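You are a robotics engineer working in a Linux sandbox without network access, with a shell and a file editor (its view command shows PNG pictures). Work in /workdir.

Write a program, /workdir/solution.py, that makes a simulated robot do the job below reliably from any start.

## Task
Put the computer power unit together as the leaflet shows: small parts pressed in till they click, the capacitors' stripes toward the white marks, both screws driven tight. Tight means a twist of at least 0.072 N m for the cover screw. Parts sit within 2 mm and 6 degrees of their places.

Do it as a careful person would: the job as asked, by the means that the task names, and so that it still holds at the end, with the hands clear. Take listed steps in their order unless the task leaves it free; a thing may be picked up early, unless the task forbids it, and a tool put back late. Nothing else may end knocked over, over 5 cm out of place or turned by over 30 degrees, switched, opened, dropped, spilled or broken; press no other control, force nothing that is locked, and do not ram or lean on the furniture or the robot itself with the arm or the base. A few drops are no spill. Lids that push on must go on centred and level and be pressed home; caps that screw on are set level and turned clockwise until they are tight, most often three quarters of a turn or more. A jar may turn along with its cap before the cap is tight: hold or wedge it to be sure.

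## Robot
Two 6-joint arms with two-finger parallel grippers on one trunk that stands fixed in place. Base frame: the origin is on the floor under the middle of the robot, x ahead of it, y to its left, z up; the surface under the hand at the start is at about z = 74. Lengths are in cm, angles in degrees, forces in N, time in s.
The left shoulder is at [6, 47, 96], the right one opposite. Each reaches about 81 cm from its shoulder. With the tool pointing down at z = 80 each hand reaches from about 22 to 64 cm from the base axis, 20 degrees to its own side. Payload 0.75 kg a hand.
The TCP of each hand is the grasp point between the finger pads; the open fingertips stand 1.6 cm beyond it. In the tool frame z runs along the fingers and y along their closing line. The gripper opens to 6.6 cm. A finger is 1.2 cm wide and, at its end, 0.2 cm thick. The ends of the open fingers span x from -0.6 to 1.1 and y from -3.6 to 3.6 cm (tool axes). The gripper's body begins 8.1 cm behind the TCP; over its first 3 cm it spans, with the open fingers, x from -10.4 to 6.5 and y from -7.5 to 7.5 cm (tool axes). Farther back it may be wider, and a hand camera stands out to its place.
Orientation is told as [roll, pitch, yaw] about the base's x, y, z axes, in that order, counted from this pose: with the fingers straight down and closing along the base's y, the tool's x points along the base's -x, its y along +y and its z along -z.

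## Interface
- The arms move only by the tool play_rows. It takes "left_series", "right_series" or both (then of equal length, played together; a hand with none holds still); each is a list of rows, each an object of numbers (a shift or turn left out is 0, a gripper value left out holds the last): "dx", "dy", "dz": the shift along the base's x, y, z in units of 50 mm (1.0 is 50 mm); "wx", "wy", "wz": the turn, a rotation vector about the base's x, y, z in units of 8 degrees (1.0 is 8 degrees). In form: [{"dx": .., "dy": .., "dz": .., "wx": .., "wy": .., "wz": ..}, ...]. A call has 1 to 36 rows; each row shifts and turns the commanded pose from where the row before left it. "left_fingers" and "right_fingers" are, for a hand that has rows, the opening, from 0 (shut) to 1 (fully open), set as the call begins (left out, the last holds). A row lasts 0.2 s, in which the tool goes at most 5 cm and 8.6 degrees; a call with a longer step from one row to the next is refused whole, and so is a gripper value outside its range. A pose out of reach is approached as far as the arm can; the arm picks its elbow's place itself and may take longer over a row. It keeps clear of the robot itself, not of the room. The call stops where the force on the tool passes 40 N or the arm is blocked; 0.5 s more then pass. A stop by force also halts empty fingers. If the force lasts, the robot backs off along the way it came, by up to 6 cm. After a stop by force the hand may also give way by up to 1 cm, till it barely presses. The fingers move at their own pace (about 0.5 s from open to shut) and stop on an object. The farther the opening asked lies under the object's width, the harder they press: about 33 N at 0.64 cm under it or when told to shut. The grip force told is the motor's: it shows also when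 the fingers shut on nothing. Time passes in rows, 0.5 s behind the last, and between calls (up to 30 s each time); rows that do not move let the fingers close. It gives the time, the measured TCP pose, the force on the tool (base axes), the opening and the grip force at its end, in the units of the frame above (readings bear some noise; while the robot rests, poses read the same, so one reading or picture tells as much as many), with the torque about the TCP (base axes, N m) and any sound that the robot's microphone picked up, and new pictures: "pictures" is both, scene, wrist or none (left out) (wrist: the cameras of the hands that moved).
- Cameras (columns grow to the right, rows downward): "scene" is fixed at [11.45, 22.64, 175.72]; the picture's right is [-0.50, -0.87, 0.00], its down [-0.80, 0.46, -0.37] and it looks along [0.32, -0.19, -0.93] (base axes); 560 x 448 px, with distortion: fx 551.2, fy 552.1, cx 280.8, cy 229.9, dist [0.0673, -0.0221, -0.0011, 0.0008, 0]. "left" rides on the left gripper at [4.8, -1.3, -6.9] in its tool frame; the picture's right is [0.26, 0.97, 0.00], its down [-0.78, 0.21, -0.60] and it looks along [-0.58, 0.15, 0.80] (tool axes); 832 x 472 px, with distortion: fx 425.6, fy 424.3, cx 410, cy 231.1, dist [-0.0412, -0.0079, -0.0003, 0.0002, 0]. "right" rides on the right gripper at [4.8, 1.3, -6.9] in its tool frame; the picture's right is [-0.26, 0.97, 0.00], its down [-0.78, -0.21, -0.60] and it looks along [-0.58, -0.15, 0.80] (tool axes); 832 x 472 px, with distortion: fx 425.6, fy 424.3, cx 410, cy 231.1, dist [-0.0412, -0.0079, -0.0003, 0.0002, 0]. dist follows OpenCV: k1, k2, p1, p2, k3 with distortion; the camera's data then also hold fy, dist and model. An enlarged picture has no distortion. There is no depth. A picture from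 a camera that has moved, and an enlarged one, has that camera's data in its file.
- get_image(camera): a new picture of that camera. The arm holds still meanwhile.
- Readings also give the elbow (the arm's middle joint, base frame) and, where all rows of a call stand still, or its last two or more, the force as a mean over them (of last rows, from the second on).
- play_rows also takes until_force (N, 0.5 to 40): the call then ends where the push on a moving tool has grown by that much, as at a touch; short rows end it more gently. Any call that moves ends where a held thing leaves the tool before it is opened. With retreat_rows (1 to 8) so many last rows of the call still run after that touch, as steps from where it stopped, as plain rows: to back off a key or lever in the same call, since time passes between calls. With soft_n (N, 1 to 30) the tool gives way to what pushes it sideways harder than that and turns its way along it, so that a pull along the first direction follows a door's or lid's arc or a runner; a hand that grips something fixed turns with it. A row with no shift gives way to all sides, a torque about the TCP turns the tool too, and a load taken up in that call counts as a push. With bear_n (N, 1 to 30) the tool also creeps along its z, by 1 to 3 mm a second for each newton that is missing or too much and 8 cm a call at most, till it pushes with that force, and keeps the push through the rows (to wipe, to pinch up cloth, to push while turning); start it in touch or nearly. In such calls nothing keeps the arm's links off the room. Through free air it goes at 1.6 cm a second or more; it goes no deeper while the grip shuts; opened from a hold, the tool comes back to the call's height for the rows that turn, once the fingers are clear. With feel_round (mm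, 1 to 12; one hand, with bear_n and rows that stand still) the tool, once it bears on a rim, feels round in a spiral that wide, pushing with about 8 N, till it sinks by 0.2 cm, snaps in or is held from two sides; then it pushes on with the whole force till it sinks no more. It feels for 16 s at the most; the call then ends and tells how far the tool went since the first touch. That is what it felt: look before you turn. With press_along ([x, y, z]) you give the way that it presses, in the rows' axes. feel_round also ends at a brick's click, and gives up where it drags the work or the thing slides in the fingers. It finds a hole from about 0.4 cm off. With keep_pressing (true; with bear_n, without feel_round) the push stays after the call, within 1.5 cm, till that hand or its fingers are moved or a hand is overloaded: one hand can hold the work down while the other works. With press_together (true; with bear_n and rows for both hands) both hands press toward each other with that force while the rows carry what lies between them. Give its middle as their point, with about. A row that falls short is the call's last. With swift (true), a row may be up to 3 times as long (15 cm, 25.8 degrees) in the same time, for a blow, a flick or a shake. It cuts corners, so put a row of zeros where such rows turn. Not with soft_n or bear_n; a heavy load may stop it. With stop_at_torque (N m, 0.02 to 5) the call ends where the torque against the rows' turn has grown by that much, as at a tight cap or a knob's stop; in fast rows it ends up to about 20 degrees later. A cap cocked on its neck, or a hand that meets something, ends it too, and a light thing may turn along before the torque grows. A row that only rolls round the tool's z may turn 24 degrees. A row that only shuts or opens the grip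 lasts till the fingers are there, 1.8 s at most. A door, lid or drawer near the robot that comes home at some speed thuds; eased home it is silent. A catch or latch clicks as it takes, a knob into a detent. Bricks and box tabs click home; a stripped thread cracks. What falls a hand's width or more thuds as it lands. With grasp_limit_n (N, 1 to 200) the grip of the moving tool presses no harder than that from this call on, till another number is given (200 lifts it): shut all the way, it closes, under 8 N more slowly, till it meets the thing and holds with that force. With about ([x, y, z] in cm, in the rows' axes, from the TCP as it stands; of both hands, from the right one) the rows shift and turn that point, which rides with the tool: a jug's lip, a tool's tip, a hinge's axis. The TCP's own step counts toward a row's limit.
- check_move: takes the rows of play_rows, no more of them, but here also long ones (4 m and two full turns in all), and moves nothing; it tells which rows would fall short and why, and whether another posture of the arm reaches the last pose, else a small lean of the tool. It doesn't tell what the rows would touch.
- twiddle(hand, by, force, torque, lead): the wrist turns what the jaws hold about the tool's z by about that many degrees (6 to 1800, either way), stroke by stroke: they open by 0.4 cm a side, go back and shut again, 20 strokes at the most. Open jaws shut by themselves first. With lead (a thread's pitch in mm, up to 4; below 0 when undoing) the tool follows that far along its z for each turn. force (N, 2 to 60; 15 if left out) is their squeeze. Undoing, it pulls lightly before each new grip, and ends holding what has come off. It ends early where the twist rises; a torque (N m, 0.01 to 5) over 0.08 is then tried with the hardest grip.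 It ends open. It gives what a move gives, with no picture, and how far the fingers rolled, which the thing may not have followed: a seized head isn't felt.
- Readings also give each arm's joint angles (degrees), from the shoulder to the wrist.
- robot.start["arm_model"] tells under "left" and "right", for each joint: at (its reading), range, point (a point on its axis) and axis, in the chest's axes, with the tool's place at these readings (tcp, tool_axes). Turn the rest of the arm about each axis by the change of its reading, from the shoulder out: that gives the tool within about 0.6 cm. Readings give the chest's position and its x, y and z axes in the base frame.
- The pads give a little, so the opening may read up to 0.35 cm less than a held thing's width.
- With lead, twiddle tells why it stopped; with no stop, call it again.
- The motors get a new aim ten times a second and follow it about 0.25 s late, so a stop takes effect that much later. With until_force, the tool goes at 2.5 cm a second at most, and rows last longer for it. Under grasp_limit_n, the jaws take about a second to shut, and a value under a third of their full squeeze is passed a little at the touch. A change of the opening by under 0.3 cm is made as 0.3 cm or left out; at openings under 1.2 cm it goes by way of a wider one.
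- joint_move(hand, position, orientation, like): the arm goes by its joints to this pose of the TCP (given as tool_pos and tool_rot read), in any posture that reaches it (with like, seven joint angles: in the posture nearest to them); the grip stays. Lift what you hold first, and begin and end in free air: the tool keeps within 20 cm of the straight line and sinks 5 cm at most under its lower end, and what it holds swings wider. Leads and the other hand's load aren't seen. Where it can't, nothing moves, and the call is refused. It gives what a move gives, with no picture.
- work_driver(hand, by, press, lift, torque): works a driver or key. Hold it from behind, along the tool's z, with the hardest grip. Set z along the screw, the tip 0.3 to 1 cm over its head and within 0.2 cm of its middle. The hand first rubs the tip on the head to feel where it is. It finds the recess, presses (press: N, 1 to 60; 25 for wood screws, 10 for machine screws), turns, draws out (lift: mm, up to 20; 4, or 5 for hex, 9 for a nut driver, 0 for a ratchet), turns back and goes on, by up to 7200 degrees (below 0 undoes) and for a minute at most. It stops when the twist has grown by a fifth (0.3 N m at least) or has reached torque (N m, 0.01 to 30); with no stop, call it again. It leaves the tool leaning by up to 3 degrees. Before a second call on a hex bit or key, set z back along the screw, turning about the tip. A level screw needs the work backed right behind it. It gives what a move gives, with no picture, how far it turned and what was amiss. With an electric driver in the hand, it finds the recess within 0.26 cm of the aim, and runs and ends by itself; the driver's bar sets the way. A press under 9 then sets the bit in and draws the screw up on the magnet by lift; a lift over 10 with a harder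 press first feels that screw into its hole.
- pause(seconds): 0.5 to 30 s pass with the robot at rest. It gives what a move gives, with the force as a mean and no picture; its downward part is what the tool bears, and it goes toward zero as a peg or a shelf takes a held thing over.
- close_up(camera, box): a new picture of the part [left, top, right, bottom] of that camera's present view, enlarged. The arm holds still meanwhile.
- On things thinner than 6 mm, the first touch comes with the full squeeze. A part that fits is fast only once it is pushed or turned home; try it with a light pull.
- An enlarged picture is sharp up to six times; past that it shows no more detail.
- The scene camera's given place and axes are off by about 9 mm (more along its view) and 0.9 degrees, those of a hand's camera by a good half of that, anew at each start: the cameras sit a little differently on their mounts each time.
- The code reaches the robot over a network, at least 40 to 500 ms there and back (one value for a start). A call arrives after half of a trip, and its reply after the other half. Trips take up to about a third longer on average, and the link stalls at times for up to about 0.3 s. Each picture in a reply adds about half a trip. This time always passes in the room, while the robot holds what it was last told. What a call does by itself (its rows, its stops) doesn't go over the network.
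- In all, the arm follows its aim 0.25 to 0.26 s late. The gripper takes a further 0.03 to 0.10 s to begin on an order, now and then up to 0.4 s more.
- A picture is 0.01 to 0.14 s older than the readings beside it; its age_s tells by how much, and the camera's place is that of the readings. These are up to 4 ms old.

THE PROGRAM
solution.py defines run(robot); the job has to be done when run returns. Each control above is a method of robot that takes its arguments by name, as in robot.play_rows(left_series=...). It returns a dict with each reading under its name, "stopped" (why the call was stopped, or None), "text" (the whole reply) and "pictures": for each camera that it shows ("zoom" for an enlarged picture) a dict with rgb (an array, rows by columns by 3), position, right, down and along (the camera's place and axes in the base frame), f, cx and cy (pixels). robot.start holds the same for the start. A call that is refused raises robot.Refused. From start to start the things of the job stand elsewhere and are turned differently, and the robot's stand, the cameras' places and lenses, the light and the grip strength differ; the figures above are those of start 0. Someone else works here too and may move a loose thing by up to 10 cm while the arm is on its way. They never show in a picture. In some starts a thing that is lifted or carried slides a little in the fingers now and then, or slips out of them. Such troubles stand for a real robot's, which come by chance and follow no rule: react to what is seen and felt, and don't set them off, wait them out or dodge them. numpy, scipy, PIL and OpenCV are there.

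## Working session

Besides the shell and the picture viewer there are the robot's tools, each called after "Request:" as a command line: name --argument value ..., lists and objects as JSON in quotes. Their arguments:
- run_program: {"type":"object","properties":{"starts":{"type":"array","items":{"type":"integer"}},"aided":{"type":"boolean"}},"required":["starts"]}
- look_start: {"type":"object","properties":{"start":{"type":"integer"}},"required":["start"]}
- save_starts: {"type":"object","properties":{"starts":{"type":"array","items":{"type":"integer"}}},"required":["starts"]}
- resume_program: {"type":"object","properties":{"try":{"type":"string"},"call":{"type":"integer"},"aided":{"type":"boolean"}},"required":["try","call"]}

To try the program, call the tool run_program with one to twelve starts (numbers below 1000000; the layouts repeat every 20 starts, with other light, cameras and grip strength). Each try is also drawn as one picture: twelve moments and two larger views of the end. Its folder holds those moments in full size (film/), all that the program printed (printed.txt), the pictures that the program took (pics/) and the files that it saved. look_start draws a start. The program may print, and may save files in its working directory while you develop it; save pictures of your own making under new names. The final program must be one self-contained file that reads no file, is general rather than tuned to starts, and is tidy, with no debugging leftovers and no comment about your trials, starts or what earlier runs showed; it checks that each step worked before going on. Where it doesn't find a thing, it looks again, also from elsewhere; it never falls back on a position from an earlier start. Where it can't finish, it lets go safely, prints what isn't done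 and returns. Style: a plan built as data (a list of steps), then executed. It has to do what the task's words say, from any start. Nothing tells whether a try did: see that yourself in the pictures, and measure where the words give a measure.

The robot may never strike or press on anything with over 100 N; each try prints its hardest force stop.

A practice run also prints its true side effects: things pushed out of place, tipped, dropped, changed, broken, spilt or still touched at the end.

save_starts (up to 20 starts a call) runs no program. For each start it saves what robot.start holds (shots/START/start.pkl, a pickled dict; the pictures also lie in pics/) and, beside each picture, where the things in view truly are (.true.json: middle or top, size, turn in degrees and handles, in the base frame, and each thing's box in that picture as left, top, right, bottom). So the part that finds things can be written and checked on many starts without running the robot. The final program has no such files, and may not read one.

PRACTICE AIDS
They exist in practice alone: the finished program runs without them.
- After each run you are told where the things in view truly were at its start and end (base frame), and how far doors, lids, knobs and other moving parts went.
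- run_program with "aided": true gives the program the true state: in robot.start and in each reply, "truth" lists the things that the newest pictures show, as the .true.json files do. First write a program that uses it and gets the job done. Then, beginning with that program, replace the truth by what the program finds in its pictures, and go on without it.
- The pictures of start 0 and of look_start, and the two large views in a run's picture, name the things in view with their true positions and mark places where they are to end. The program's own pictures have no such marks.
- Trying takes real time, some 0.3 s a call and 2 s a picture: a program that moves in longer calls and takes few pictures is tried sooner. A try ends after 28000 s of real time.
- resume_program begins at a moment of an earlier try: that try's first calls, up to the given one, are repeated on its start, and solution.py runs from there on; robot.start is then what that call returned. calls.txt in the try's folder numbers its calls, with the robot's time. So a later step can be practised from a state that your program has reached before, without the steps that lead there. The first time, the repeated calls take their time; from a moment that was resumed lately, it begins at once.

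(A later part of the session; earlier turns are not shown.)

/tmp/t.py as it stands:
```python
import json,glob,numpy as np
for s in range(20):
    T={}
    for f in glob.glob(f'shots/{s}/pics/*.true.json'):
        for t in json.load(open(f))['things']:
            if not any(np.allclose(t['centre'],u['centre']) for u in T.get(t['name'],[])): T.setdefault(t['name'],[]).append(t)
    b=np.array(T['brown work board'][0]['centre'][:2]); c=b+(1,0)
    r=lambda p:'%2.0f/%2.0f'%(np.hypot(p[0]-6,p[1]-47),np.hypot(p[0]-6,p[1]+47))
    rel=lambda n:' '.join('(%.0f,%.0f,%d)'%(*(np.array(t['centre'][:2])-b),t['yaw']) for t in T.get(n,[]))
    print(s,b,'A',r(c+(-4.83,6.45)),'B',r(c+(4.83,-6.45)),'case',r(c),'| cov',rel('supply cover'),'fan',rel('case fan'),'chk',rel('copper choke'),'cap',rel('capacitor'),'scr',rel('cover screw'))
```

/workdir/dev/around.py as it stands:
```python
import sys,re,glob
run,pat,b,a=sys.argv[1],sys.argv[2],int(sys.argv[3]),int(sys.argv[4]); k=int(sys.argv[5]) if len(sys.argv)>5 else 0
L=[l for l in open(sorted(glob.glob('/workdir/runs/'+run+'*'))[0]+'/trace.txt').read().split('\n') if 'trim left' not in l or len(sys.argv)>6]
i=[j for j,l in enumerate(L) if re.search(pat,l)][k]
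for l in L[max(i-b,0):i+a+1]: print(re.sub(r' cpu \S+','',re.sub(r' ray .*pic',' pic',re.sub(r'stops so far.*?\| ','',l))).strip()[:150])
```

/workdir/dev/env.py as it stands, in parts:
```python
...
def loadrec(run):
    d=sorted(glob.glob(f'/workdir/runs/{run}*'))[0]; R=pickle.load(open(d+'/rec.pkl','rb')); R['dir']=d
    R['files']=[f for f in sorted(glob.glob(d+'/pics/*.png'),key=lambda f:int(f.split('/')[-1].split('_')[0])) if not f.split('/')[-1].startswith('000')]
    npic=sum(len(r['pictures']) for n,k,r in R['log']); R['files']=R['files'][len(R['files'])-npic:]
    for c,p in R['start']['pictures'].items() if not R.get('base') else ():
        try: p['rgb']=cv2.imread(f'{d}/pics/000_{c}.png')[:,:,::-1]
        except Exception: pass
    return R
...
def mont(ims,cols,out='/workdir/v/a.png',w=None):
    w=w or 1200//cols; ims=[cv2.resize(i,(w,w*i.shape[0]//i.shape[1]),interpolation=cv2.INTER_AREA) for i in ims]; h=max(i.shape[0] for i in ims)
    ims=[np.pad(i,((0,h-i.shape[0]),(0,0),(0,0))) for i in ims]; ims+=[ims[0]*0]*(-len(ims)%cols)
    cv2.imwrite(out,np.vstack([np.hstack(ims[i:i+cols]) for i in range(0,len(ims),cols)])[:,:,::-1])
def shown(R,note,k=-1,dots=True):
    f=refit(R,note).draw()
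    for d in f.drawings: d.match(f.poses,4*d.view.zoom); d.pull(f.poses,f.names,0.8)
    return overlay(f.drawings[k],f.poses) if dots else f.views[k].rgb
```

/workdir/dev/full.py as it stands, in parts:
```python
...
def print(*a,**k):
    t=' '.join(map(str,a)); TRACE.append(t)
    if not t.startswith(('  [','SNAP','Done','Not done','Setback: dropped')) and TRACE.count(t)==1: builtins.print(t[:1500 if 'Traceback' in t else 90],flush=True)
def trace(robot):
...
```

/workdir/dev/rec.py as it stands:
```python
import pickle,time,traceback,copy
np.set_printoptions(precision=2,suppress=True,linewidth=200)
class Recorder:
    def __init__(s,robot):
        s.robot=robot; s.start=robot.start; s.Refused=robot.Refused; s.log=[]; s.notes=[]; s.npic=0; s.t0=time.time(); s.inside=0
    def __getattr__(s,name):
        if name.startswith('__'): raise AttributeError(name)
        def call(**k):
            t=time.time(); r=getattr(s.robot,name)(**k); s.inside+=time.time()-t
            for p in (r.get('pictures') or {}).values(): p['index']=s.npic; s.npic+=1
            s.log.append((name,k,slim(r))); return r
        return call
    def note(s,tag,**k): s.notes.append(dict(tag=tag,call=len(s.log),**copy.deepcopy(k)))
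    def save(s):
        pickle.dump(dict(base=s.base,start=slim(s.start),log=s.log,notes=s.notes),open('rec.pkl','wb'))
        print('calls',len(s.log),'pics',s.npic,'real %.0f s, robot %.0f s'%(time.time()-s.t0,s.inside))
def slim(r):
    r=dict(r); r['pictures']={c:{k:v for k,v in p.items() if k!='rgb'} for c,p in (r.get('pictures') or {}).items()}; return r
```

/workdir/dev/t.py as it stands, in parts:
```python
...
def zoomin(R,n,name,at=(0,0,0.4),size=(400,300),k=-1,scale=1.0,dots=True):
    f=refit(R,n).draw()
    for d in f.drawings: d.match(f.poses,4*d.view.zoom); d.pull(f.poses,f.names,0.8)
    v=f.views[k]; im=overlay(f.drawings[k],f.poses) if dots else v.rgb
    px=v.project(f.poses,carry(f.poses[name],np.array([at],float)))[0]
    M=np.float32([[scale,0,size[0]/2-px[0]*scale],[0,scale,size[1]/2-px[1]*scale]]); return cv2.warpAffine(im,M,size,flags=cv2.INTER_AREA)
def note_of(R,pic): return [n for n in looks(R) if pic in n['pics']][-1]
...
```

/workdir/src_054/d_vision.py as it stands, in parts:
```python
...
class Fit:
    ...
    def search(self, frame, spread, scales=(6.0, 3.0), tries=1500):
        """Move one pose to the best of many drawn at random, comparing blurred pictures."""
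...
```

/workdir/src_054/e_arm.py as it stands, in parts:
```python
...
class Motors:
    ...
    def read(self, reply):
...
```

```bash
cd /workdir && export OMP_NUM_THREADS=1 OPENBLAS_NUM_THREADS=1 && sed -n 80,200p dev/t.py; cat dev/env.py | head -60; sed -n 452,466p runs/054_start96/trace.txt | cut -c1-150;  grep -n 'PLAN screw\|FETCH' runs/054_start9[36]/trace.txt | cut -c1-170
```

```text
import sys,glob,pickle,time
for _f in sorted(glob.glob('/workdir/src/*.py')): exec(compile(open(_f).read(),_f,'exec'))
exec(open('/workdir/dev/ortho.py').read())
sys.path.insert(0,'/workdir')
from lv import load,sheet
np.set_printoptions(precision=2,suppress=True,linewidth=200)
def campose(p,W): return pose(p['position']-np.array(W),Rotation.from_matrix(np.c_[p['right'],p['down'],p['along']]).as_matrix())
def readpose(r,h): return pose(r[h+'_tool_pos'],Rotation.from_euler('xyz',r[h+'_tool_rot'],degrees=True).as_matrix()@DOWN)
def loadrec(run):
    d=sorted(glob.glob(f'/workdir/runs/{run}*'))[0]; R=pickle.load(open(d+'/rec.pkl','rb')); R['dir']=d
    R['files']=[f for f in sorted(glob.glob(d+'/pics/*.png'),key=lambda f:int(f.split('/')[-1].split('_')[0])) if not f.split('/')[-1].startswith('000')]
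    npic=sum(len(r['pictures']) for n,k,r in R['log']); R['files']=R['files'][len(R['files'])-npic:]
    for c,p in R['start']['pictures'].items() if not R.get('base') else ():
        try: p['rgb']=cv2.imread(f'{d}/pics/000_{c}.png')[:,:,::-1]
        except Exception: pass
    return R
def picof(R,p):
    if isinstance(p,int): p=[q for n,k,r in R['log'] for q in r['pictures'].values()][p]
    return dict(p,rgb=np.ascontiguousarray(cv2.imread(R['files'][p['index']])[:,:,::-1]))
def refit(R,note,S=None):
    """Fit of a recorded look, at its recorded poses."""
    side=note['side']; views=[View(picof(R,i),side,note['mount'],finger_bodies(side,note['gape'],True)) for i in note['pics']]
    bodies=[Body(MESHES['bench'],'world')]+[Body(MESHES[kind_of(n)],n) for n in note['parents']]
    B=[Belief(side,'world',note['poses'][side],spread_of(.1,.1,.1,.5,.5,.5))]+[Belief(n,p,inverse(note['poses'][p])@note['poses'][n],spread_of(.1,.1,.1,2,2,2)) for n,p in note['parents'].items()]
    return Fit(views,bodies,note['poses'],B)
def looks(R): return [n for n in R['notes'] if n['tag']=='look']
def mont(ims,cols,out='/workdir/v/a.png',w=None):
    w=w or 1200//cols; ims=[cv2.resize(i,(w,w*i.shape[0]//i.shape[1]),interpolation=cv2.INTER_AREA) for i in ims]; h=max(i.shape[0] for i in ims)
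    ims=[np.pad(i,((0,h-i.shape[0]),(0,0),(0,0))) for i in ims]; ims+=[ims[0]*0]*(-len(ims)%cols)
    cv2.imwrite(out,np.vstack([np.hstack(ims[i:i+cols]) for i in range(0,len(ims),cols)])[:,:,::-1])
def shown(R,note,k=-1,dots=True):
    f=refit(R,note).draw()
    for d in f.drawings: d.match(f.poses,4*d.view.zoom); d.pull(f.poses,f.names,0.8)
    return overlay(f.drawings[k],f.poses) if dots else f.views[k].rgb
  [903 t1627] look rz reg 0.71/304 pic 232
  [904 t1630] trim left [ 0.05  0.02  0.12  0.31 -0.48 -0.75]
  [905 t1631] lower left [-0.02 -0.04 -0.19  0.38 -0.57  0.68] F [-14.1 -14.4   0.5]
  [909 t1646] turned 2755
  [910 t1646] look rz reg 0.82/326 pic 233
  [911 t1649] turned 2755
SNAP s12 call 911
Done: run the first screw down.
  [914 t1653] travel right (-7.66 -19.09 19.82|131 -81 18) q [ 59  29  74  -8 103 -55] cpu 0.0
  [915 t1653] look rw reg 0.87/198 pic 234
  [916 t1653] look rz reg 0.89/255 screw 2 0.72/51 (-11.12 -20.51 0.03|74 34 43) pic 235
  [919 t1668] PLAN screw 2 right lean 0>0 w0.9 final False to (-1.19 -20.46 0.22|52 74 91) cpu 13
  [920 t1675] travel right (-9.37 -21.32 5.80|-169 60 -1) q [ 53  21 113   4  46 -84] cpu 0.0
  [922 t1675] look rwz reg 0.75/185 screw 2 0.74/63 (-11.12 -20.59 0.00|72 35 45) pic 237
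  [923 t1679] trim left [-0.01  0.   -0.14 -0.05 -0.01  0.18]
runs/054_start93/trace.txt:344:  [730 t1436] PLAN screw 1 right lean 8>8 w1.7 final False to (-5.18 -16.02 0.22|66 46 55) cpu 14
runs/054_start93/trace.txt:360:  [757 t1485] PLAN screw 1 right lean 30>46 w0.9 final True to (5.79 -6.38 8.02|-0 -1 -150) cpu 0
runs/054_start93/trace.txt:468:  [1006 t2112] PLAN screw 2 right lean 38>38 w0.9 final False to (2.55 -30.06 0.23|80 3 3) cpu 16
runs/054_start93/trace.txt:484:  [1034 t2192] PLAN screw 2 right lean 52>29 w0.9 final True to (-3.84 6.54 7.92|0 -0 -180) cpu 17
runs/054_start93/trace.txt:549:  [1199 t2496] PLAN screw 2 right lean 30>43 w0.9 final True to (-3.81 6.44 7.99|0 0 75) cpu 13
runs/054_start96/trace.txt:341:  [677 t1129] PLAN screw 1 right lean 15>15 w1.7 final False to (1.67 -17.71 0.21|74 23 31) cpu 14
runs/054_start96/trace.txt:357:  [702 t1167] PLAN screw 1 right lean 45>31 w0.9 final True to (5.70 -6.44 8.05|-0 0 135) cpu 0
runs/054_start96/trace.txt:463:  [919 t1668] PLAN screw 2 right lean 0>0 w0.9 final False to (-1.19 -20.46 0.22|52 74 91) cpu 13
runs/054_start96/trace.txt:479:  [946 t1734] PLAN screw 2 right lean 23>54 w0.9 final True to (-3.82 6.55 7.94|-0 1 120) cpu 14
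```

```bash
cd /workdir && export OMP_NUM_THREADS=1 OPENBLAS_NUM_THREADS=1 && rm -f v/a.png && python3 - <<'E'
exec(open('dev/t.py').read())
R=loadrec('054_start96')
ims=[]
for p in (251,253,255,259,271,273,275,277):
    n=note_of(R,p); ims.append(shown(R,n,dots=p in (253,255)))
mont(ims,2,w=700)
E
```

```text
(no output)
```

View /workdir/v/a.png

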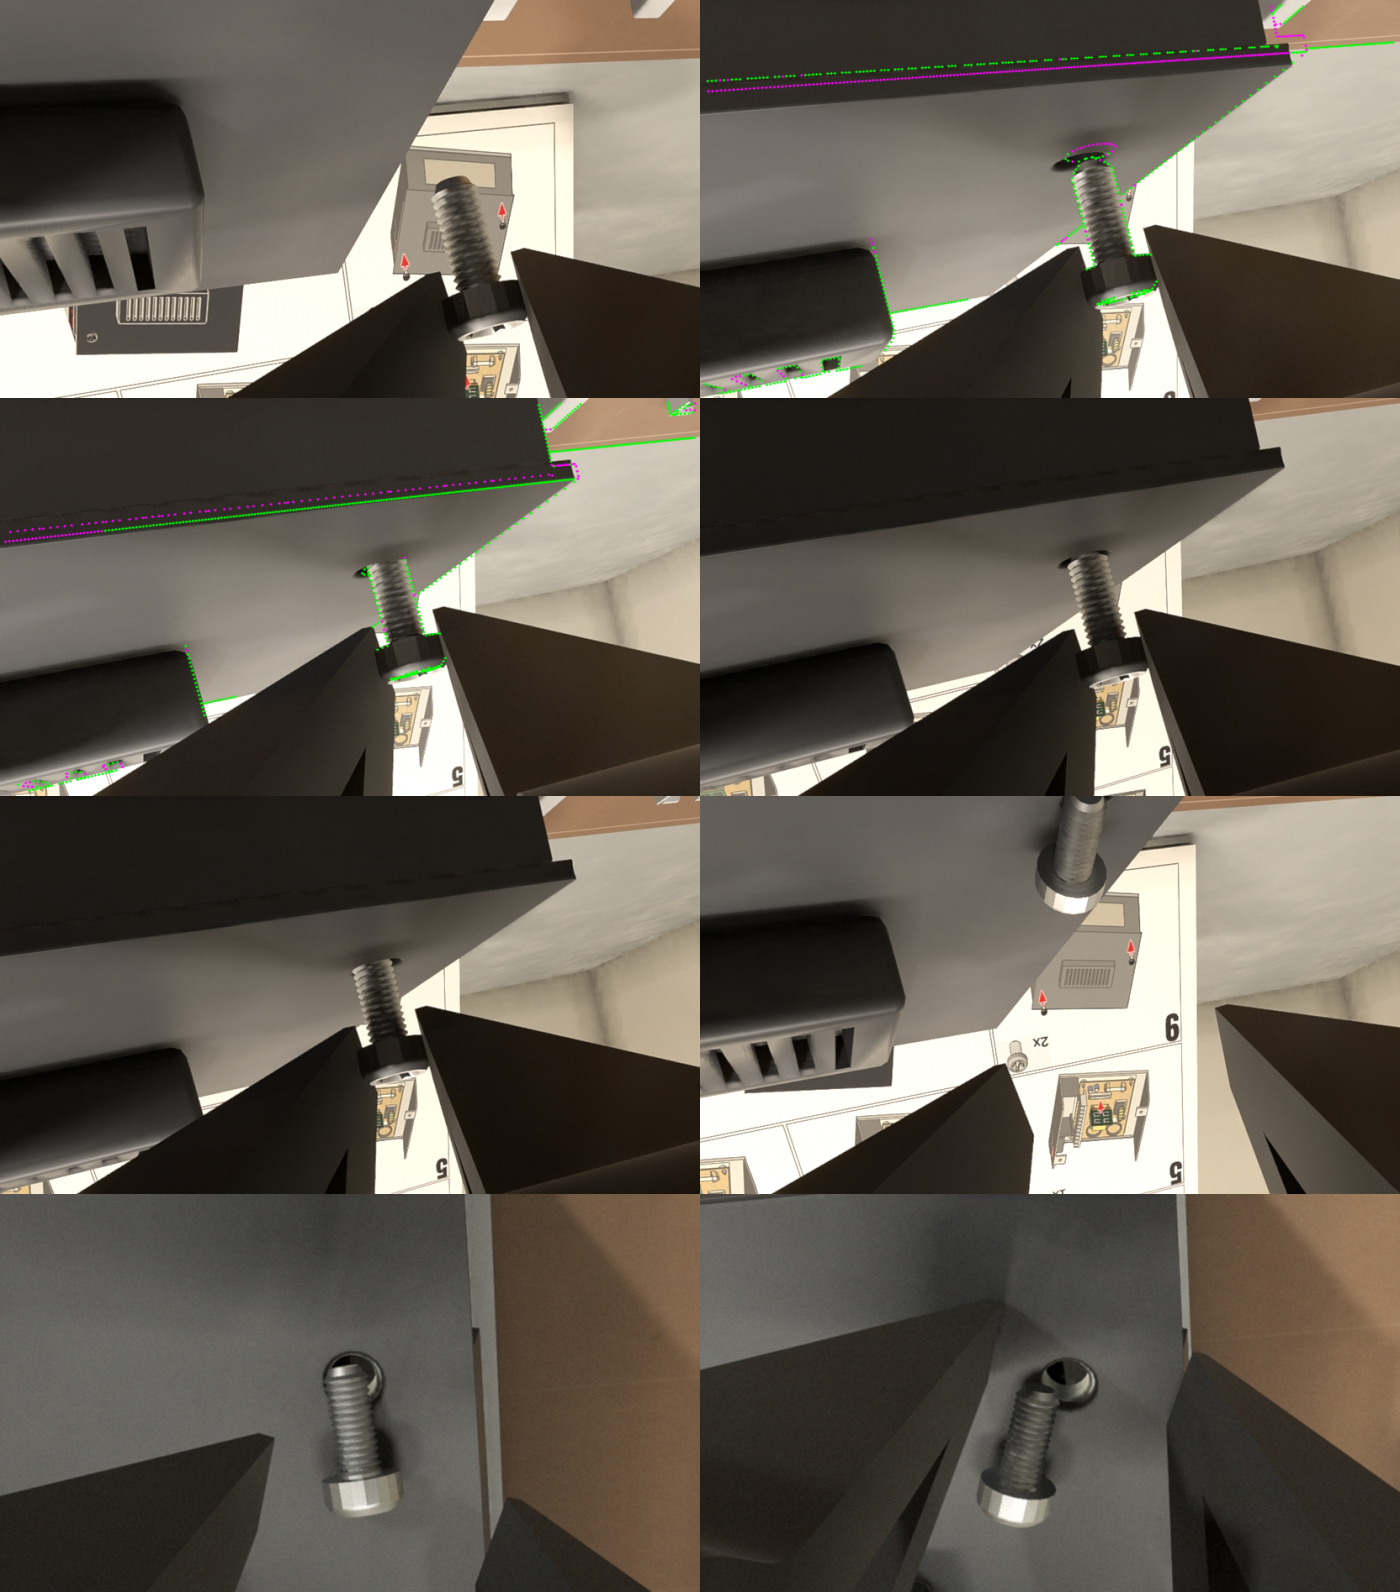

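```bash
cd /workdir && export OMP_NUM_THREADS=1 OPENBLAS_NUM_THREADS=1 && rm -f v/a.png && python3 - <<'E'
exec(open('dev/t.py').read())
R=loadrec('054_start93')
ims=[]
for p in (262,272,280,282,284,285,287,289,290,291,292,293):
    n=note_of(R,p); ims.append(zoomin(R,n,'cover',at=np.r_[n['poses']['cover'][:3,:3].T@((np.array([-3.81,6.44,8.5]))-n['poses']['cover'][:3,3])],size=(400,360),dots=False,scale=0.9))
mont(ims,4,w=350)
E
grep -n "SCREW_HOLE" src/c_models.py; sed -n '/def case_solids/,/^def board/p;/def cover_solids/,/^def driver/p' src/c_models.py
```

```text
12:SCREW_HOLE = (-4.83, 6.47)
79:    solids += twice(placed(tab, (*SCREW_HOLE, 0)))
147:    solids = placed(box((-7.19, 7.19), (-7.81, 7.81), (-0.150, 0), 'slate') + twice(dot(*SCREW_HOLE, 0.01, 0.3, 'hole')), (0, 0, 7.76))
def case_solids():
    solids = box((-7.21, 7.21), (-7.3, 7.3), (0, 0.19), 'steel')
    outline = [(6.94, 0), (6.94, 7.72), (6.61, 8.31)]
    solids += twice(hull([(s * x, y, z) for x, z in outline for s in (-1, 1) for y in (7.29, 7.51)], 'steel'))
    solids += sheet_at((-6.52, 6.52), (-4.26, 5.53), 0.27, 'ivory')
    for x, y in BOARD_HOLES:
        peg = [(0.46, 0.32), (0.46, 0.92), (0.2, 0.92), (0.2, 1.52), (0.08, 1.87), (0, 1.87)]
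        solids += lathe(peg, 'white', (x, y + BOARD_SEAT[1], 0), 12)
    tab = placed(box((-0.9, 0.9), (-0.91, 0.82), (-0.200, 0), 'steel') + dot(0, 0, 0.01, 0.27, 'hole'), (0, 0, 8.29))
    solids += twice(placed(tab, (*SCREW_HOLE, 0)))
    guide = placed(leaf(1.38, [(4.11, 4.32, 0.14), (4.11, 4.32, 4.43), (4.2, 4.38, 4.92)], 'black'), (0, -0.01, 0))
    lip = leaf(0.53, [(1.44, 1.62, 0.23), (1.44, 1.62, 4.57), (1.5, 1.64, 4.97)], 'black')
    guide += placed(lip, (3.83, 0, 0), 90 * Z)
    solids += placed(guide + [(p * (-1, 1, 1), f[:, ::-1], c) for p, f, c in guide], (*FAN_SLOT, 0))
    solids += rounded_box((3.04, 6.2), (-7.75, -5.6), (2.04, 4.4), 0.19, 'black')
    return solids + box((3.84, 5.38), (-7.8, -7.53), (5.37, 6.38), 'red')


def board_solids():
def cover_solids():
    solids = placed(box((-7.19, 7.19), (-7.81, 7.81), (-0.150, 0), 'slate') + twice(dot(*SCREW_HOLE, 0.01, 0.3, 'hole')), (0, 0, 7.76))
    side = box((7.09, 7.21), (-7.5, 7.5), (0, 7.700), 'slate')
    side += patch([(7.250, -5.03, 1.45), (7.250, 5.03, 1.45), (7.250, 5.03, 6.48), (7.250, -5.03, 6.48)], 'label')
    for y in np.linspace(-3.26, 3.26, 12):
        solids += sheet_at((-1.46, 1.46), (y - 0.130, y + 0.130), 9.26, 'slit')
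    return solids + twice(side) + rounded_box((-2.08, 2.08), (-4.16, 4.16), (7.600, 9.250), 0.150, 'slate')


def screw_solids():
    return lathe([(0, -0.06), (0.08, -0.06), (0.24, 0.08), (0.24, 1.18), (0.44, 1.18), (0.44, 1.46), (0.34, 1.56), (0, 1.56)],
                 'zinc')


def driver_solids():
```

View /workdir/v/a.png

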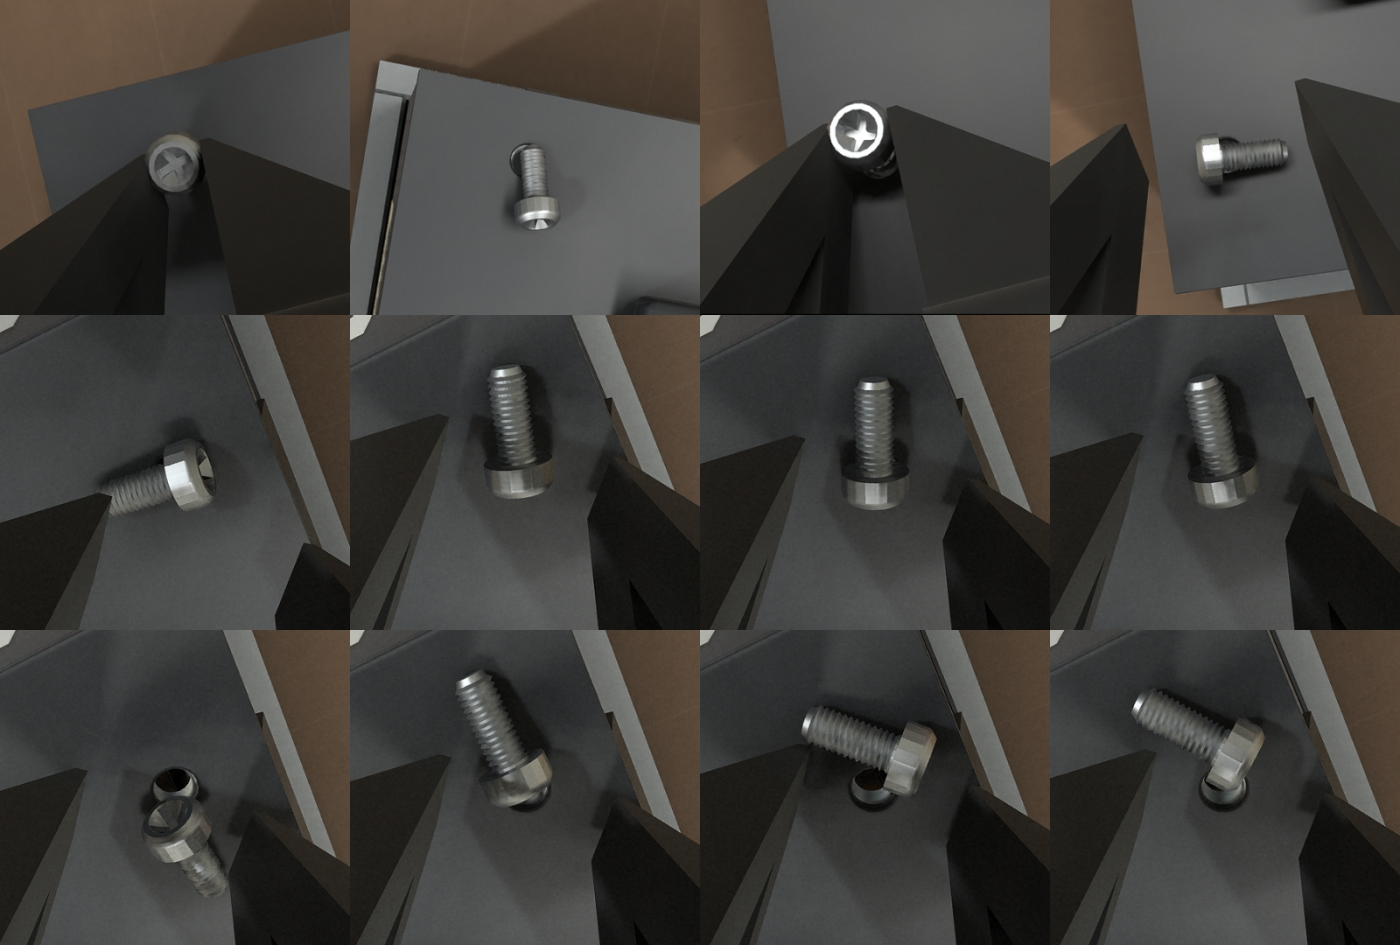

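```bash
cd /workdir && cat > dev/screws.py <<'E'
import re,glob,sys
import numpy as np
rows=[]
for d in sorted(glob.glob('runs/0[45]*_start*')):
    if int(d[5:8])<43: continue
    try: L=open(d+'/trace.txt').read().split('\n')
    except: continue
    for i,l in enumerate(L):
        m=re.search(r'PLAN (screw \d) (\w+) lean (\d+)>(\d+) w\S+ final True to \((\S+) ',l)
        if not m: continue
        T=[];ray=None;sup=None;out='?';last=None;rim=[]
        for k,x in enumerate(L[i+1:]):
            if 'PLAN' in x or x.startswith('Done'): out='ok' if x.startswith('Done') else out; break
            if x.startswith('Setback'): out=x[9:45]; break
            r=re.search(r'look \w+ reg \S+ screw \d (\S+)/(\d+) \((\S+) (\S+) (\S+)\|(\S+) (\S+) \S+( ray \[(.*)\])?',x)
            if r and r.group(9): ray=np.array(r.group(9).split(),float)
            if r and 'touch' in L[i+k]: T.append((float(r.group(3)),float(r.group(4)),float(r.group(5))))
            if r and not r.group(9) and T: sup=(sup or '')+' %s/%s z%s'%(r.group(1),r.group(2),r.group(5))
        if T: rows.append((ray[2],'%s %s %s lean %2s ray %.2f hole %+d n=%d z %s |%s %s'%(d[5:].replace('_start','/'),m.group(1)[-1],m.group(2)[0],m.group(4),ray[2],np.sign(float(m.group(5))),len(T),' '.join('%.2f'%t[2] for t in T[:3]+T[3:][-1:]),sup,out if out!='ok' else '')))
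for r in sorted(rows): print(r[1])
E
python3 dev/screws.py > /tmp/s.txt; wc -l /tmp/s.txt; cat /tmp/s.txt | cut -c1-120
```

```text
127 /tmp/s.txt
046/60 1 r lean 33 ray -1.00 hole -1 n=1 z 7.83 | 0.74/37 z7.61 
053/89 1 r lean 31 ray -1.00 hole +1 n=2 z 7.96 7.96 | 0.81/37 z7.65 
053/91 2 r lean 24 ray -1.00 hole +1 n=1 z 7.77 | 0.71/36 z7.68 
043/33 2 r lean 20 ray -0.99 hole -1 n=2 z 8.35 7.68 | 0.83/37 z7.68 
043/34 1 r lean 30 ray -0.99 hole +1 n=1 z 7.74 | 0.75/38 z7.77 
043/36 1 r lean 32 ray -0.99 hole +1 n=1 z 7.93 | 0.86/36 z7.73 
043/36 2 r lean 34 ray -0.99 hole -1 n=2 z 8.25 7.86 | 0.49/37 z7.70 
043/41 1 l lean 32 ray -0.99 hole -1 n=1 z 7.71 | 0.86/39 z7.61 
043/43 2 r lean 38 ray -0.99 hole -1 n=1 z 7.67 |None the screw 2 has turned in the finger
044/46 1 l lean 36 ray -0.99 hole +1 n=2 z 7.94 7.90 | 0.37/35 z7.64 the screw 1 does not sit right.
044/47 2 r lean 24 ray -0.99 hole -1 n=2 z 8.37 7.72 | 0.75/38 z7.69 
044/49 2 r lean 31 ray -0.99 hole -1 n=3 z 8.45 8.01 7.65 | 0.83/37 z7.50 
044/49 2 r lean 32 ray -0.99 hole -1 n=4 z 8.06 8.35 8.34 8.05 |None the screw 2 has slid in the fingers.
044/52 2 r lean 33 ray -0.99 hole -1 n=2 z 7.92 7.89 | 0.80/34 z7.57 
045/21 1 l lean 31 ray -0.99 hole +1 n=2 z 8.53 7.73 | 0.78/37 z7.66 
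045/25 1 l lean 30 ray -0.99 hole -1 n=4 z 8.19 8.11 8.23 7.62 | 0.78/40 z7.53 
045/29 1 r lean 31 ray -0.99 hole -1 n=4 z 7.97 8.51 8.71 8.09 | 0.77/37 z7.65 
046/60 2 r lean 38 ray -0.99 hole +1 n=1 z 7.94 | 0.75/37 z7.82 
046/61 1 l lean 29 ray -0.99 hole -1 n=1 z 7.67 | 0.88/37 z7.73 
046/61 1 l lean 32 ray -0.99 hole -1 n=5 z 8.44 8.18 8.31 8.06 | 0.51/41 z7.71 0.48/35 z7.72 the screw 1 is not where it
046/62 2 r lean 31 ray -0.99 hole -1 n=4 z 8.71 8.52 8.74 8.12 | 0.82/37 z7.65 
046/65 2 r lean 28 ray -0.99 hole -1 n=1 z 7.81 | 0.90/25 z7.64 
049/68 1 l lean 30 ray -0.99 hole -1 n=1 z 7.86 | 0.81/41 z7.66 
049/68 2 r lean 30 ray -0.99 hole +1 n=5 z 8.52 8.74 8.77 8.13 | 0.81/33 z7.64 
049/76 1 r lean 32 ray -0.99 hole +1 n=1 z 8.10 | 0.83/37 z7.71 
053/80 2 r lean 30 ray -0.99 hole +1 n=1 z 7.94 | 0.71/36 z7.78 
053/81 2 l lean 32 ray -0.99 hole +1 n=1 z 7.71 | 0.89/41 z7.70 
053/83 2 r lean 34 ray -0.99 hole -1 n=3 z 8.01 8.42 8.09 | 0.80/29 z7.57 
054/101 1 l lean 32 ray -0.99 hole -1 n=1 z 7.71 | 0.83/41 z7.63 
054/101 2 l lean 32 ray -0.99 hole +1 n=2 z 8.37 7.98 | 0.89/41 z7.69 
054/102 2 r lean 21 ray -0.99 hole +1 n=3 z 8.91 8.84 8.54 | 0.35/35 z7.74 0.49/25 z7.87 the screw 2 is not where it was
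054/104 2 r lean 32 ray -0.99 hole -1 n=1 z 7.84 | 0.77/30 z7.60 
054/93 2 r lean 29 ray -0.99 hole -1 n=8 z 8.40 8.40 8.41 8.06 | 0.23/38 z7.67 0.21/26 z7.78 the screw 2 is not where it
054/96 1 r lean 31 ray -0.99 hole +1 n=1 z 7.99 | 0.74/39 z7.68 
054/98 2 r lean 32 ray -0.99 hole -1 n=1 z 7.85 | 0.78/37 z7.60 
043/32 2 r lean 33 ray -0.98 hole +1 n=5 z 8.38 8.40 8.36 7.97 | 0.75/37 z7.67 
043/39 2 r lean 34 ray -0.98 hole +1 n=2 z 8.48 7.96 | 0.76/36 z7.64 
043/40 2 r lean 38 ray -0.98 hole +1 n=1 z 7.65 | 0.72/37 z7.65 
043/42 1 l lean 37 ray -0.98 hole +1 n=4 z 8.75 8.75 8.74 7.87 | 0.88/39 z7.62 
046/58 2 r lean 32 ray -0.98 hole +1 n=1 z 7.86 | 0.78/30 z7.76 
046/59 1 l lean 36 ray -0.98 hole -1 n=1 z 7.90 | 0.82/39 z7.65 
046/63 2 r lean 35 ray -0.98 hole -1 n=4 z 7.92 8.67 8.67 7.98 | 0.78/37 z7.60 
046/66 1 l lean 38 ray -0.98 hole +1 n=5 z 8.32 8.30 8.27 7.87 | 0.75/40 z7.78 the screw 1 does not sit right.
049/73 2 r lean 23 ray -0.98 hole -1 n=1 z 7.74 | 0.80/37 z7.61 
049/78 2 r lean 30 ray -0.98 hole +1 n=1 z 7.95 | 0.77/31 z7.80 
053/80 1 r lean 34 ray -0.98 hole -1 n=2 z 8.71 7.86 | 0.72/37 z7.58 
053/87 1 r lean 31 ray -0.98 hole -1 n=1 z 7.90 | 0.86/36 z7.72 
053/88 2 r lean 36 ray -0.98 hole +1 n=4 z 8.47 8.54 8.40 7.90 | 0.84/35 z7.79 
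054/100 1 r lean 38 ray -0.98 hole +1 n=4 z 8.32 8.54 8.60 7.93 | 0.81/35 z7.72 
054/102 1 l lean 37 ray -0.98 hole -1 n=1 z 7.87 | 0.84/39 z7.67 
054/102 2 l lean 37 ray -0.98 hole +1 n=1 z 7.92 | 0.86/23 z7.80 
054/103 2 r lean 40 ray -0.98 hole -1 n=1 z 7.88 | 0.77/35 z7.59 
054/95 2 r lean 39 ray -0.98 hole +1 n=3 z 7.85 8.67 7.73 | 0.75/36 z7.53 
046/65 1 r lean 33 ray -0.97 hole +1 n=5 z 8.32 8.27 8.51 7.81 | 0.84/27 z7.68 
049/70 1 l lean 35 ray -0.97 hole +1 n=1 z 7.96 | 0.83/39 z7.65 
053/88 1 l lean 36 ray -0.97 hole -1 n=1 z 7.90 | 0.84/37 z7.65 
054/93 2 r lean 43 ray -0.97 hole -1 n=1 z 7.94 | 0.69/39 z7.67 
054/99 2 r lean 34 ray -0.97 hole +1 n=1 z 7.92 | 0.83/22 z7.85 
044/51 1 l lean 47 ray -0.96 hole +1 n=1 z 7.71 | 0.87/39 z7.55 
044/54 2 l lean 43 ray -0.96 hole -1 n=1 z 7.72 | 0.86/39 z7.59 
045/34 1 r lean 37 ray -0.95 hole -1 n=4 z 8.39 8.61 8.42 8.04 | 0.30/37 z7.65 0.35/37 z7.63 the screw 1 is not where it
054/98 1 r lean 45 ray -0.95 hole +1 n=1 z 7.83 | 0.81/35 z7.82 
044/44 2 r lean 48 ray -0.94 hole +1 n=3 z 8.54 8.50 7.76 | 0.71/30 z7.82 
044/48 1 l lean 46 ray -0.94 hole +1 n=4 z 9.04 8.96 8.96 8.15 | 0.91/11 z7.86 
046/58 1 r lean 45 ray -0.94 hole -1 n=1 z 7.92 | 0.76/36 z7.61 
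049/78 1 r lean 46 ray -0.94 hole -1 n=2 z 8.72 7.83 | 0.76/36 z7.64 
045/31 1 l lean 48 ray -0.93 hole -1 n=1 z 7.74 | 0.84/41 z7.66 
049/74 1 r lean 53 ray -0.93 hole +1 n=1 z 7.80 | 0.82/37 z7.77 
053/92 2 r lean 55 ray -0.93 hole +1 n=6 z 7.99 8.05 8.73 7.95 | 0.79/35 z7.79 
045/20 1 r lean 58 ray -0.92 hole -1 n=6 z 7.99 8.64 8.65 7.92 | 0.77/37 z7.67 
046/66 1 r lean  1 ray -0.92 hole +1 n=12 z 7.80 7.82 8.29 8.25 |None the screw 1 does not go in.
043/43 2 l lean 54 ray -0.91 hole -1 n=2 z 8.62 7.87 | 0.80/30 z7.54 
044/44 1 l lean 54 ray -0.91 hole -1 n=5 z 7.91 8.46 8.46 7.95 | 0.78/35 z7.59 
054/103 1 r lean 55 ray -0.91 hole +1 n=4 z 8.11 8.44 8.78 8.40 | 0.51/37 z7.87 0.79/27 z7.88 
043/41 2 l lean 53 ray -0.90 hole +1 n=5 z 8.57 8.62 8.60 7.92 | 0.83/41 z7.72 
054/95 1 l lean 54 ray -0.90 hole -1 n=1 z 7.92 | 0.67/40 z7.75 
049/75 1 l lean 57 ray -0.89 hole -1 n=5 z 8.36 8.36 8.34 7.81 | 0.78/39 z7.83 
053/81 1 l lean 54 ray -0.89 hole -1 n=1 z 7.72 | 0.78/42 z7.73 
046/64 1 r lean 58 ray -0.88 hole +1 n=5 z 8.55 8.55 8.76 7.81 | 0.86/35 z7.75 
054/104 1 r lean 56 ray -0.88 hole +1 n=3 z 8.20 8.75 8.04 | 0.82/31 z7.76 
053/89 2 l lean 30 ray -0.58 hole -1 n=1 z 7.91 | 0.83/42 z7.76 
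044/55 1 l lean 33 ray -0.57 hole -1 n=1 z 7.88 | 0.88/45 z7.64 
049/75 2 r lean 40 ray -0.56 hole +1 n=1 z 7.73 | 0.80/50 z7.87 
053/92 1 r lean 33 ray -0.56 hole -1 n=4 z 8.45 8.72 8.72 7.97 | 0.79/51 z7.75 
043/32 1 r lean 33 ray -0.55 hole -1 n=1 z 7.91 | 0.72/40 z7.76 
053/89 2 r lean 31 ray -0.55 hole -1 n=3 z 8.40 8.70 8.43 |None the screw 2 has slid in the fingers.
044/55 2 r lean 33 ray -0.53 hole +1 n=1 z 7.95 | 0.81/43 z7.82 
054/94 1 l lean 36 ray -0.53 hole +1 n=1 z 7.82 | 0.86/49 z7.72 
043/37 1 r lean 40 ray -0.52 hole +1 n=1 z 7.78 | 0.79/52 z7.83 
046/62 1 l lean 35 ray -0.52 hole +1 n=1 z 7.93 | 0.71/42 z7.75 
043/40 1 r lean 40 ray -0.49 hole -1 n=2 z 8.55 7.95 | 0.64/45 z7.73 
046/61 2 l lean 39 ray -0.49 hole +1 n=3 z 8.37 8.59 7.96 | 0.80/53 z7.83 
049/69 2 r lean 36 ray -0.48 hole -1 n=1 z 7.71 | 0.76/46 z7.79 
053/83 1 r lean 39 ray -0.47 hole +1 n=3 z 8.08 8.68 8.03 | 0.80/47 z7.80 
054/99 1 l lean 39 ray -0.47 hole -1 n=1 z 7.76 | 0.87/44 z7.66 
046/63 1 r lean 39 ray -0.46 hole +1 n=12 z 8.63 8.63 8.66 8.73 |None the screw 1 does not go in.
049/79 1 l lean 46 ray -0.46 hole -1 n=1 z 7.72 | 0.90/58 z7.72 
043/33 1 r lean 46 ray -0.45 hole +1 n=7 z 8.34 8.57 8.57 7.71 | 0.81/55 z7.82 
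043/39 1 l lean 40 ray -0.45 hole -1 n=1 z 7.88 | 0.68/52 z7.76 
043/43 1 r lean 41 ray -0.45 hole +1 n=1 z 7.94 | 0.78/44 z7.79 
044/54 1 r lean 38 ray -0.45 hole +1 n=6 z 8.57 8.35 8.57 7.73 | 0.80/48 z7.84 
044/51 2 r lean 41 ray -0.44 hole -1 n=1 z 7.93 | 0.67/51 z7.73 
046/63 1 r lean 46 ray -0.43 hole +1 n=3 z 8.35 8.55 7.71 | 0.76/49 z7.80 
046/64 2 r lean 47 ray -0.43 hole -1 n=1 z 7.70 | 0.85/60 z7.78 
049/74 2 l lean 46 ray -0.43 hole -1 n=1 z 7.71 | 0.77/58 z7.73 
053/91 1 l lean 40 ray -0.43 hole -1 n=1 z 7.88 | 0.78/46 z7.74 
044/47 1 r lean 46 ray -0.42 hole +1 n=6 z 8.56 8.57 8.55 7.73 | 0.74/51 z7.81 
045/23 1 r lean 37 ray -0.42 hole -1 n=2 z 8.58 7.72 | 0.81/47 z7.72 
054/93 1 r lean 46 ray -0.41 hole +1 n=3 z 8.68 8.55 8.37 | 0.79/58 z7.80 
045/22 1 r lean 39 ray -0.40 hole -1 n=10 z 8.35 8.56 8.55 7.73 | 0.80/50 z7.72 
046/56 1 r lean 47 ray -0.40 hole +1 n=1 z 7.78 | 0.77/54 z7.82 
049/79 2 r lean 46 ray -0.40 hole +1 n=1 z 7.86 | 0.81/54 z7.81 
046/56 2 r lean 47 ray -0.38 hole -1 n=2 z 8.55 7.79 | 0.82/60 z7.72 
043/34 2 l lean 46 ray -0.37 hole -1 n=2 z 8.59 7.74 | 0.69/45 z7.66 
044/49 1 r lean 46 ray -0.36 hole +1 n=5 z 8.38 8.61 8.61 7.82 | 0.75/51 z7.76 
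043/37 2 r lean 45 ray -0.35 hole -1 n=6 z 8.36 8.58 8.37 7.73 | 0.81/67 z7.76 
044/52 1 r lean 48 ray -0.34 hole +1 n=1 z 7.86 | 0.74/62 z7.80 
046/59 2 r lean 49 ray -0.34 hole +1 n=1 z 7.89 | 0.75/54 z7.79 
049/69 1 r lean 47 ray -0.34 hole +1 n=1 z 7.88 | 0.74/60 z7.82 
049/70 2 r lean 47 ray -0.33 hole -1 n=2 z 8.50 7.78 | 0.77/55 z7.70 
049/73 1 r lean 47 ray -0.31 hole +1 n=2 z 8.36 7.71 | 0.77/59 z7.76 
054/94 2 r lean 52 ray -0.30 hole -1 n=1 z 7.62 | 0.85/68 z7.74 
054/96 2 r lean 54 ray -0.22 hole -1 n=10 z 8.57 8.28 8.54 8.28 | 0.52/59 z7.77 
053/87 2 r lean 61 ray -0.19 hole +1 n=7 z 8.76 8.91 8.62 8.16 | 0.83/31 z7.81 
054/100 2 r lean 56 ray -0.16 hole -1 n=1 z 7.76 | 0.78/63 z7.76 
043/42 2 r lean 64 ray -0.06 hole -1 n=1 z 7.65 | 0.76/78 z7.70 
049/76 2 r lean 65 ray -0.03 hole -1 n=1 z 7.72 | 0.79/75 z7.70 
```

```bash
cd /workdir && export OMP_NUM_THREADS=1 OPENBLAS_NUM_THREADS=1 && rm -f v/a.png && python3 - <<'E'
exec(open('dev/t.py').read())
R=loadrec('054_start93')
ims=[]
for p in (276,278,279,280,261,262):
    n=note_of(R,p); 
    for d in (False,True): ims.append(zoomin(R,n,'screw 2',at=(0,0,1.0),size=(400,360),dots=d,scale=1.6))
mont(ims,4,w=350)
E
python3 dev/around.py 054_start93 "picked screw 2 opening 0.77 True slide \[ 0.   -0.02" 1 22 0 1; cat dev/rows.py | head -30
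```

```text
[1219 t2537] look rz reg 0.86/301 screw 2 0.88/58 (-4.78 6.74 11.09|65 19 -4) pic 276
[1219 t2537] picked screw 2 opening 0.77 True slide [ 0.   -0.02 -0.02  0.21  0.33 -0.01]
[1220 t2543] travel right (-5.29 6.54 12.80|-167 -4 -63) q [ 77  47  59 -44  65 -85]
[1222 t2543] look rwz reg 0.75/470 screw 2 0.86/45 (-4.96 6.75 10.87|0 -1 75) pic 278
[1223 t2547] trim left [ 0.04 -0.09 -0.01 -0.01  0.45 -0.27]
[1224 t2547] look rz reg 0.79/130 screw 2 0.87/30 (-4.89 6.68 8.95|-1 -2 75) pic 279
[1226 t2551] trim left [ 0.02  0.03 -0.13 -0.06 -0.35  0.21]
[1234 t2565] touch left [-0.13  0.03 -0.29  0.43 -0.69  0.24] F [-2.7 -3.1  2.5]
[1235 t2565] look rz reg 0.80/135 screw 2 0.86/20 (-4.71 6.52 7.94|0 1 75) pic 280
[1236 t2567] pressed None clicked 0
[1240 t2572] look rwz reg 0.77/745 screw 2 0.69/39 (-4.95 6.47 7.67|-0 -0 75) pic 282
[1240 t2572] sits_right True (-4.92 6.45 7.00|-0 -0 75)
SNAP s13 call 1240
Done: set the second screw in its hole.
[1243 t2591] travel left (-3.53 6.58 12.60|60 170 -0) q [56 32 80 -2 68 13]
[1243 t2591] turned 0
[1245 t2591] look lwz reg 0.80/1169 pic 284
[1251 t2604] trim left [ 0.05  0.05  0.08 -0.09 -0.12  0.3 ]
[1252 t2606] lower left [ 0.02  0.1  -0.24 -0.36 -0.12  0.6 ] F [-1.4  2.7  6.1]
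[1256 t2624] turned 166
[1257 t2624] look lz reg 0.80/400 pic 285
[1258 t2626] trim left [-0.02  0.01 -0.15  0.13  0.33 -0.39]
[1259 t2628] lower left [-0.03 -0.05 -0.21 -0.13  0.19  0.3 ] F [-4.1  5.1  4. ]
[1263 t2646] turned 331
exec(open('/workdir/dev/env.py').read())
def show(run,a,b,s='left',text=False):
    R=pickle.load(open(glob.glob(f'/workdir/runs/{run}*')[0]+'/rec.pkl','rb')); K=Kinematics((6.0,47.0*SIDES[s],96.0),-SIDES[s]); T0=None
    for i in range(a-1-R.get('base',0),b-R.get('base',0)):
        n,k,r=R['log'][i]
        if s+'_tool_pos' not in r: continue
        T=readpose(r,s); q=K.backward(T)
        if T0 is None: T0,q0=T,q
        print(i+1+R.get('base',0),len(k.get(s+'_series',())),carry(T,FINGERTIP-.5*Z)-carry(T0,FINGERTIP-.5*Z),'q',np.round(q,1),'F',np.array(r[s+'_force']),r[s+'_gripper_width'],'snap' in r['text'] or '')
        if text and ('reach' in r['text'] or r['stopped']): print([l for l in r['text'].split('\n') if 'reach' in l or 'stopped' in l])
show(sys.argv[1],int(sys.argv[2]),int(sys.argv[3]),sys.argv[4] if len(sys.argv)>4 else 'left',True)
```

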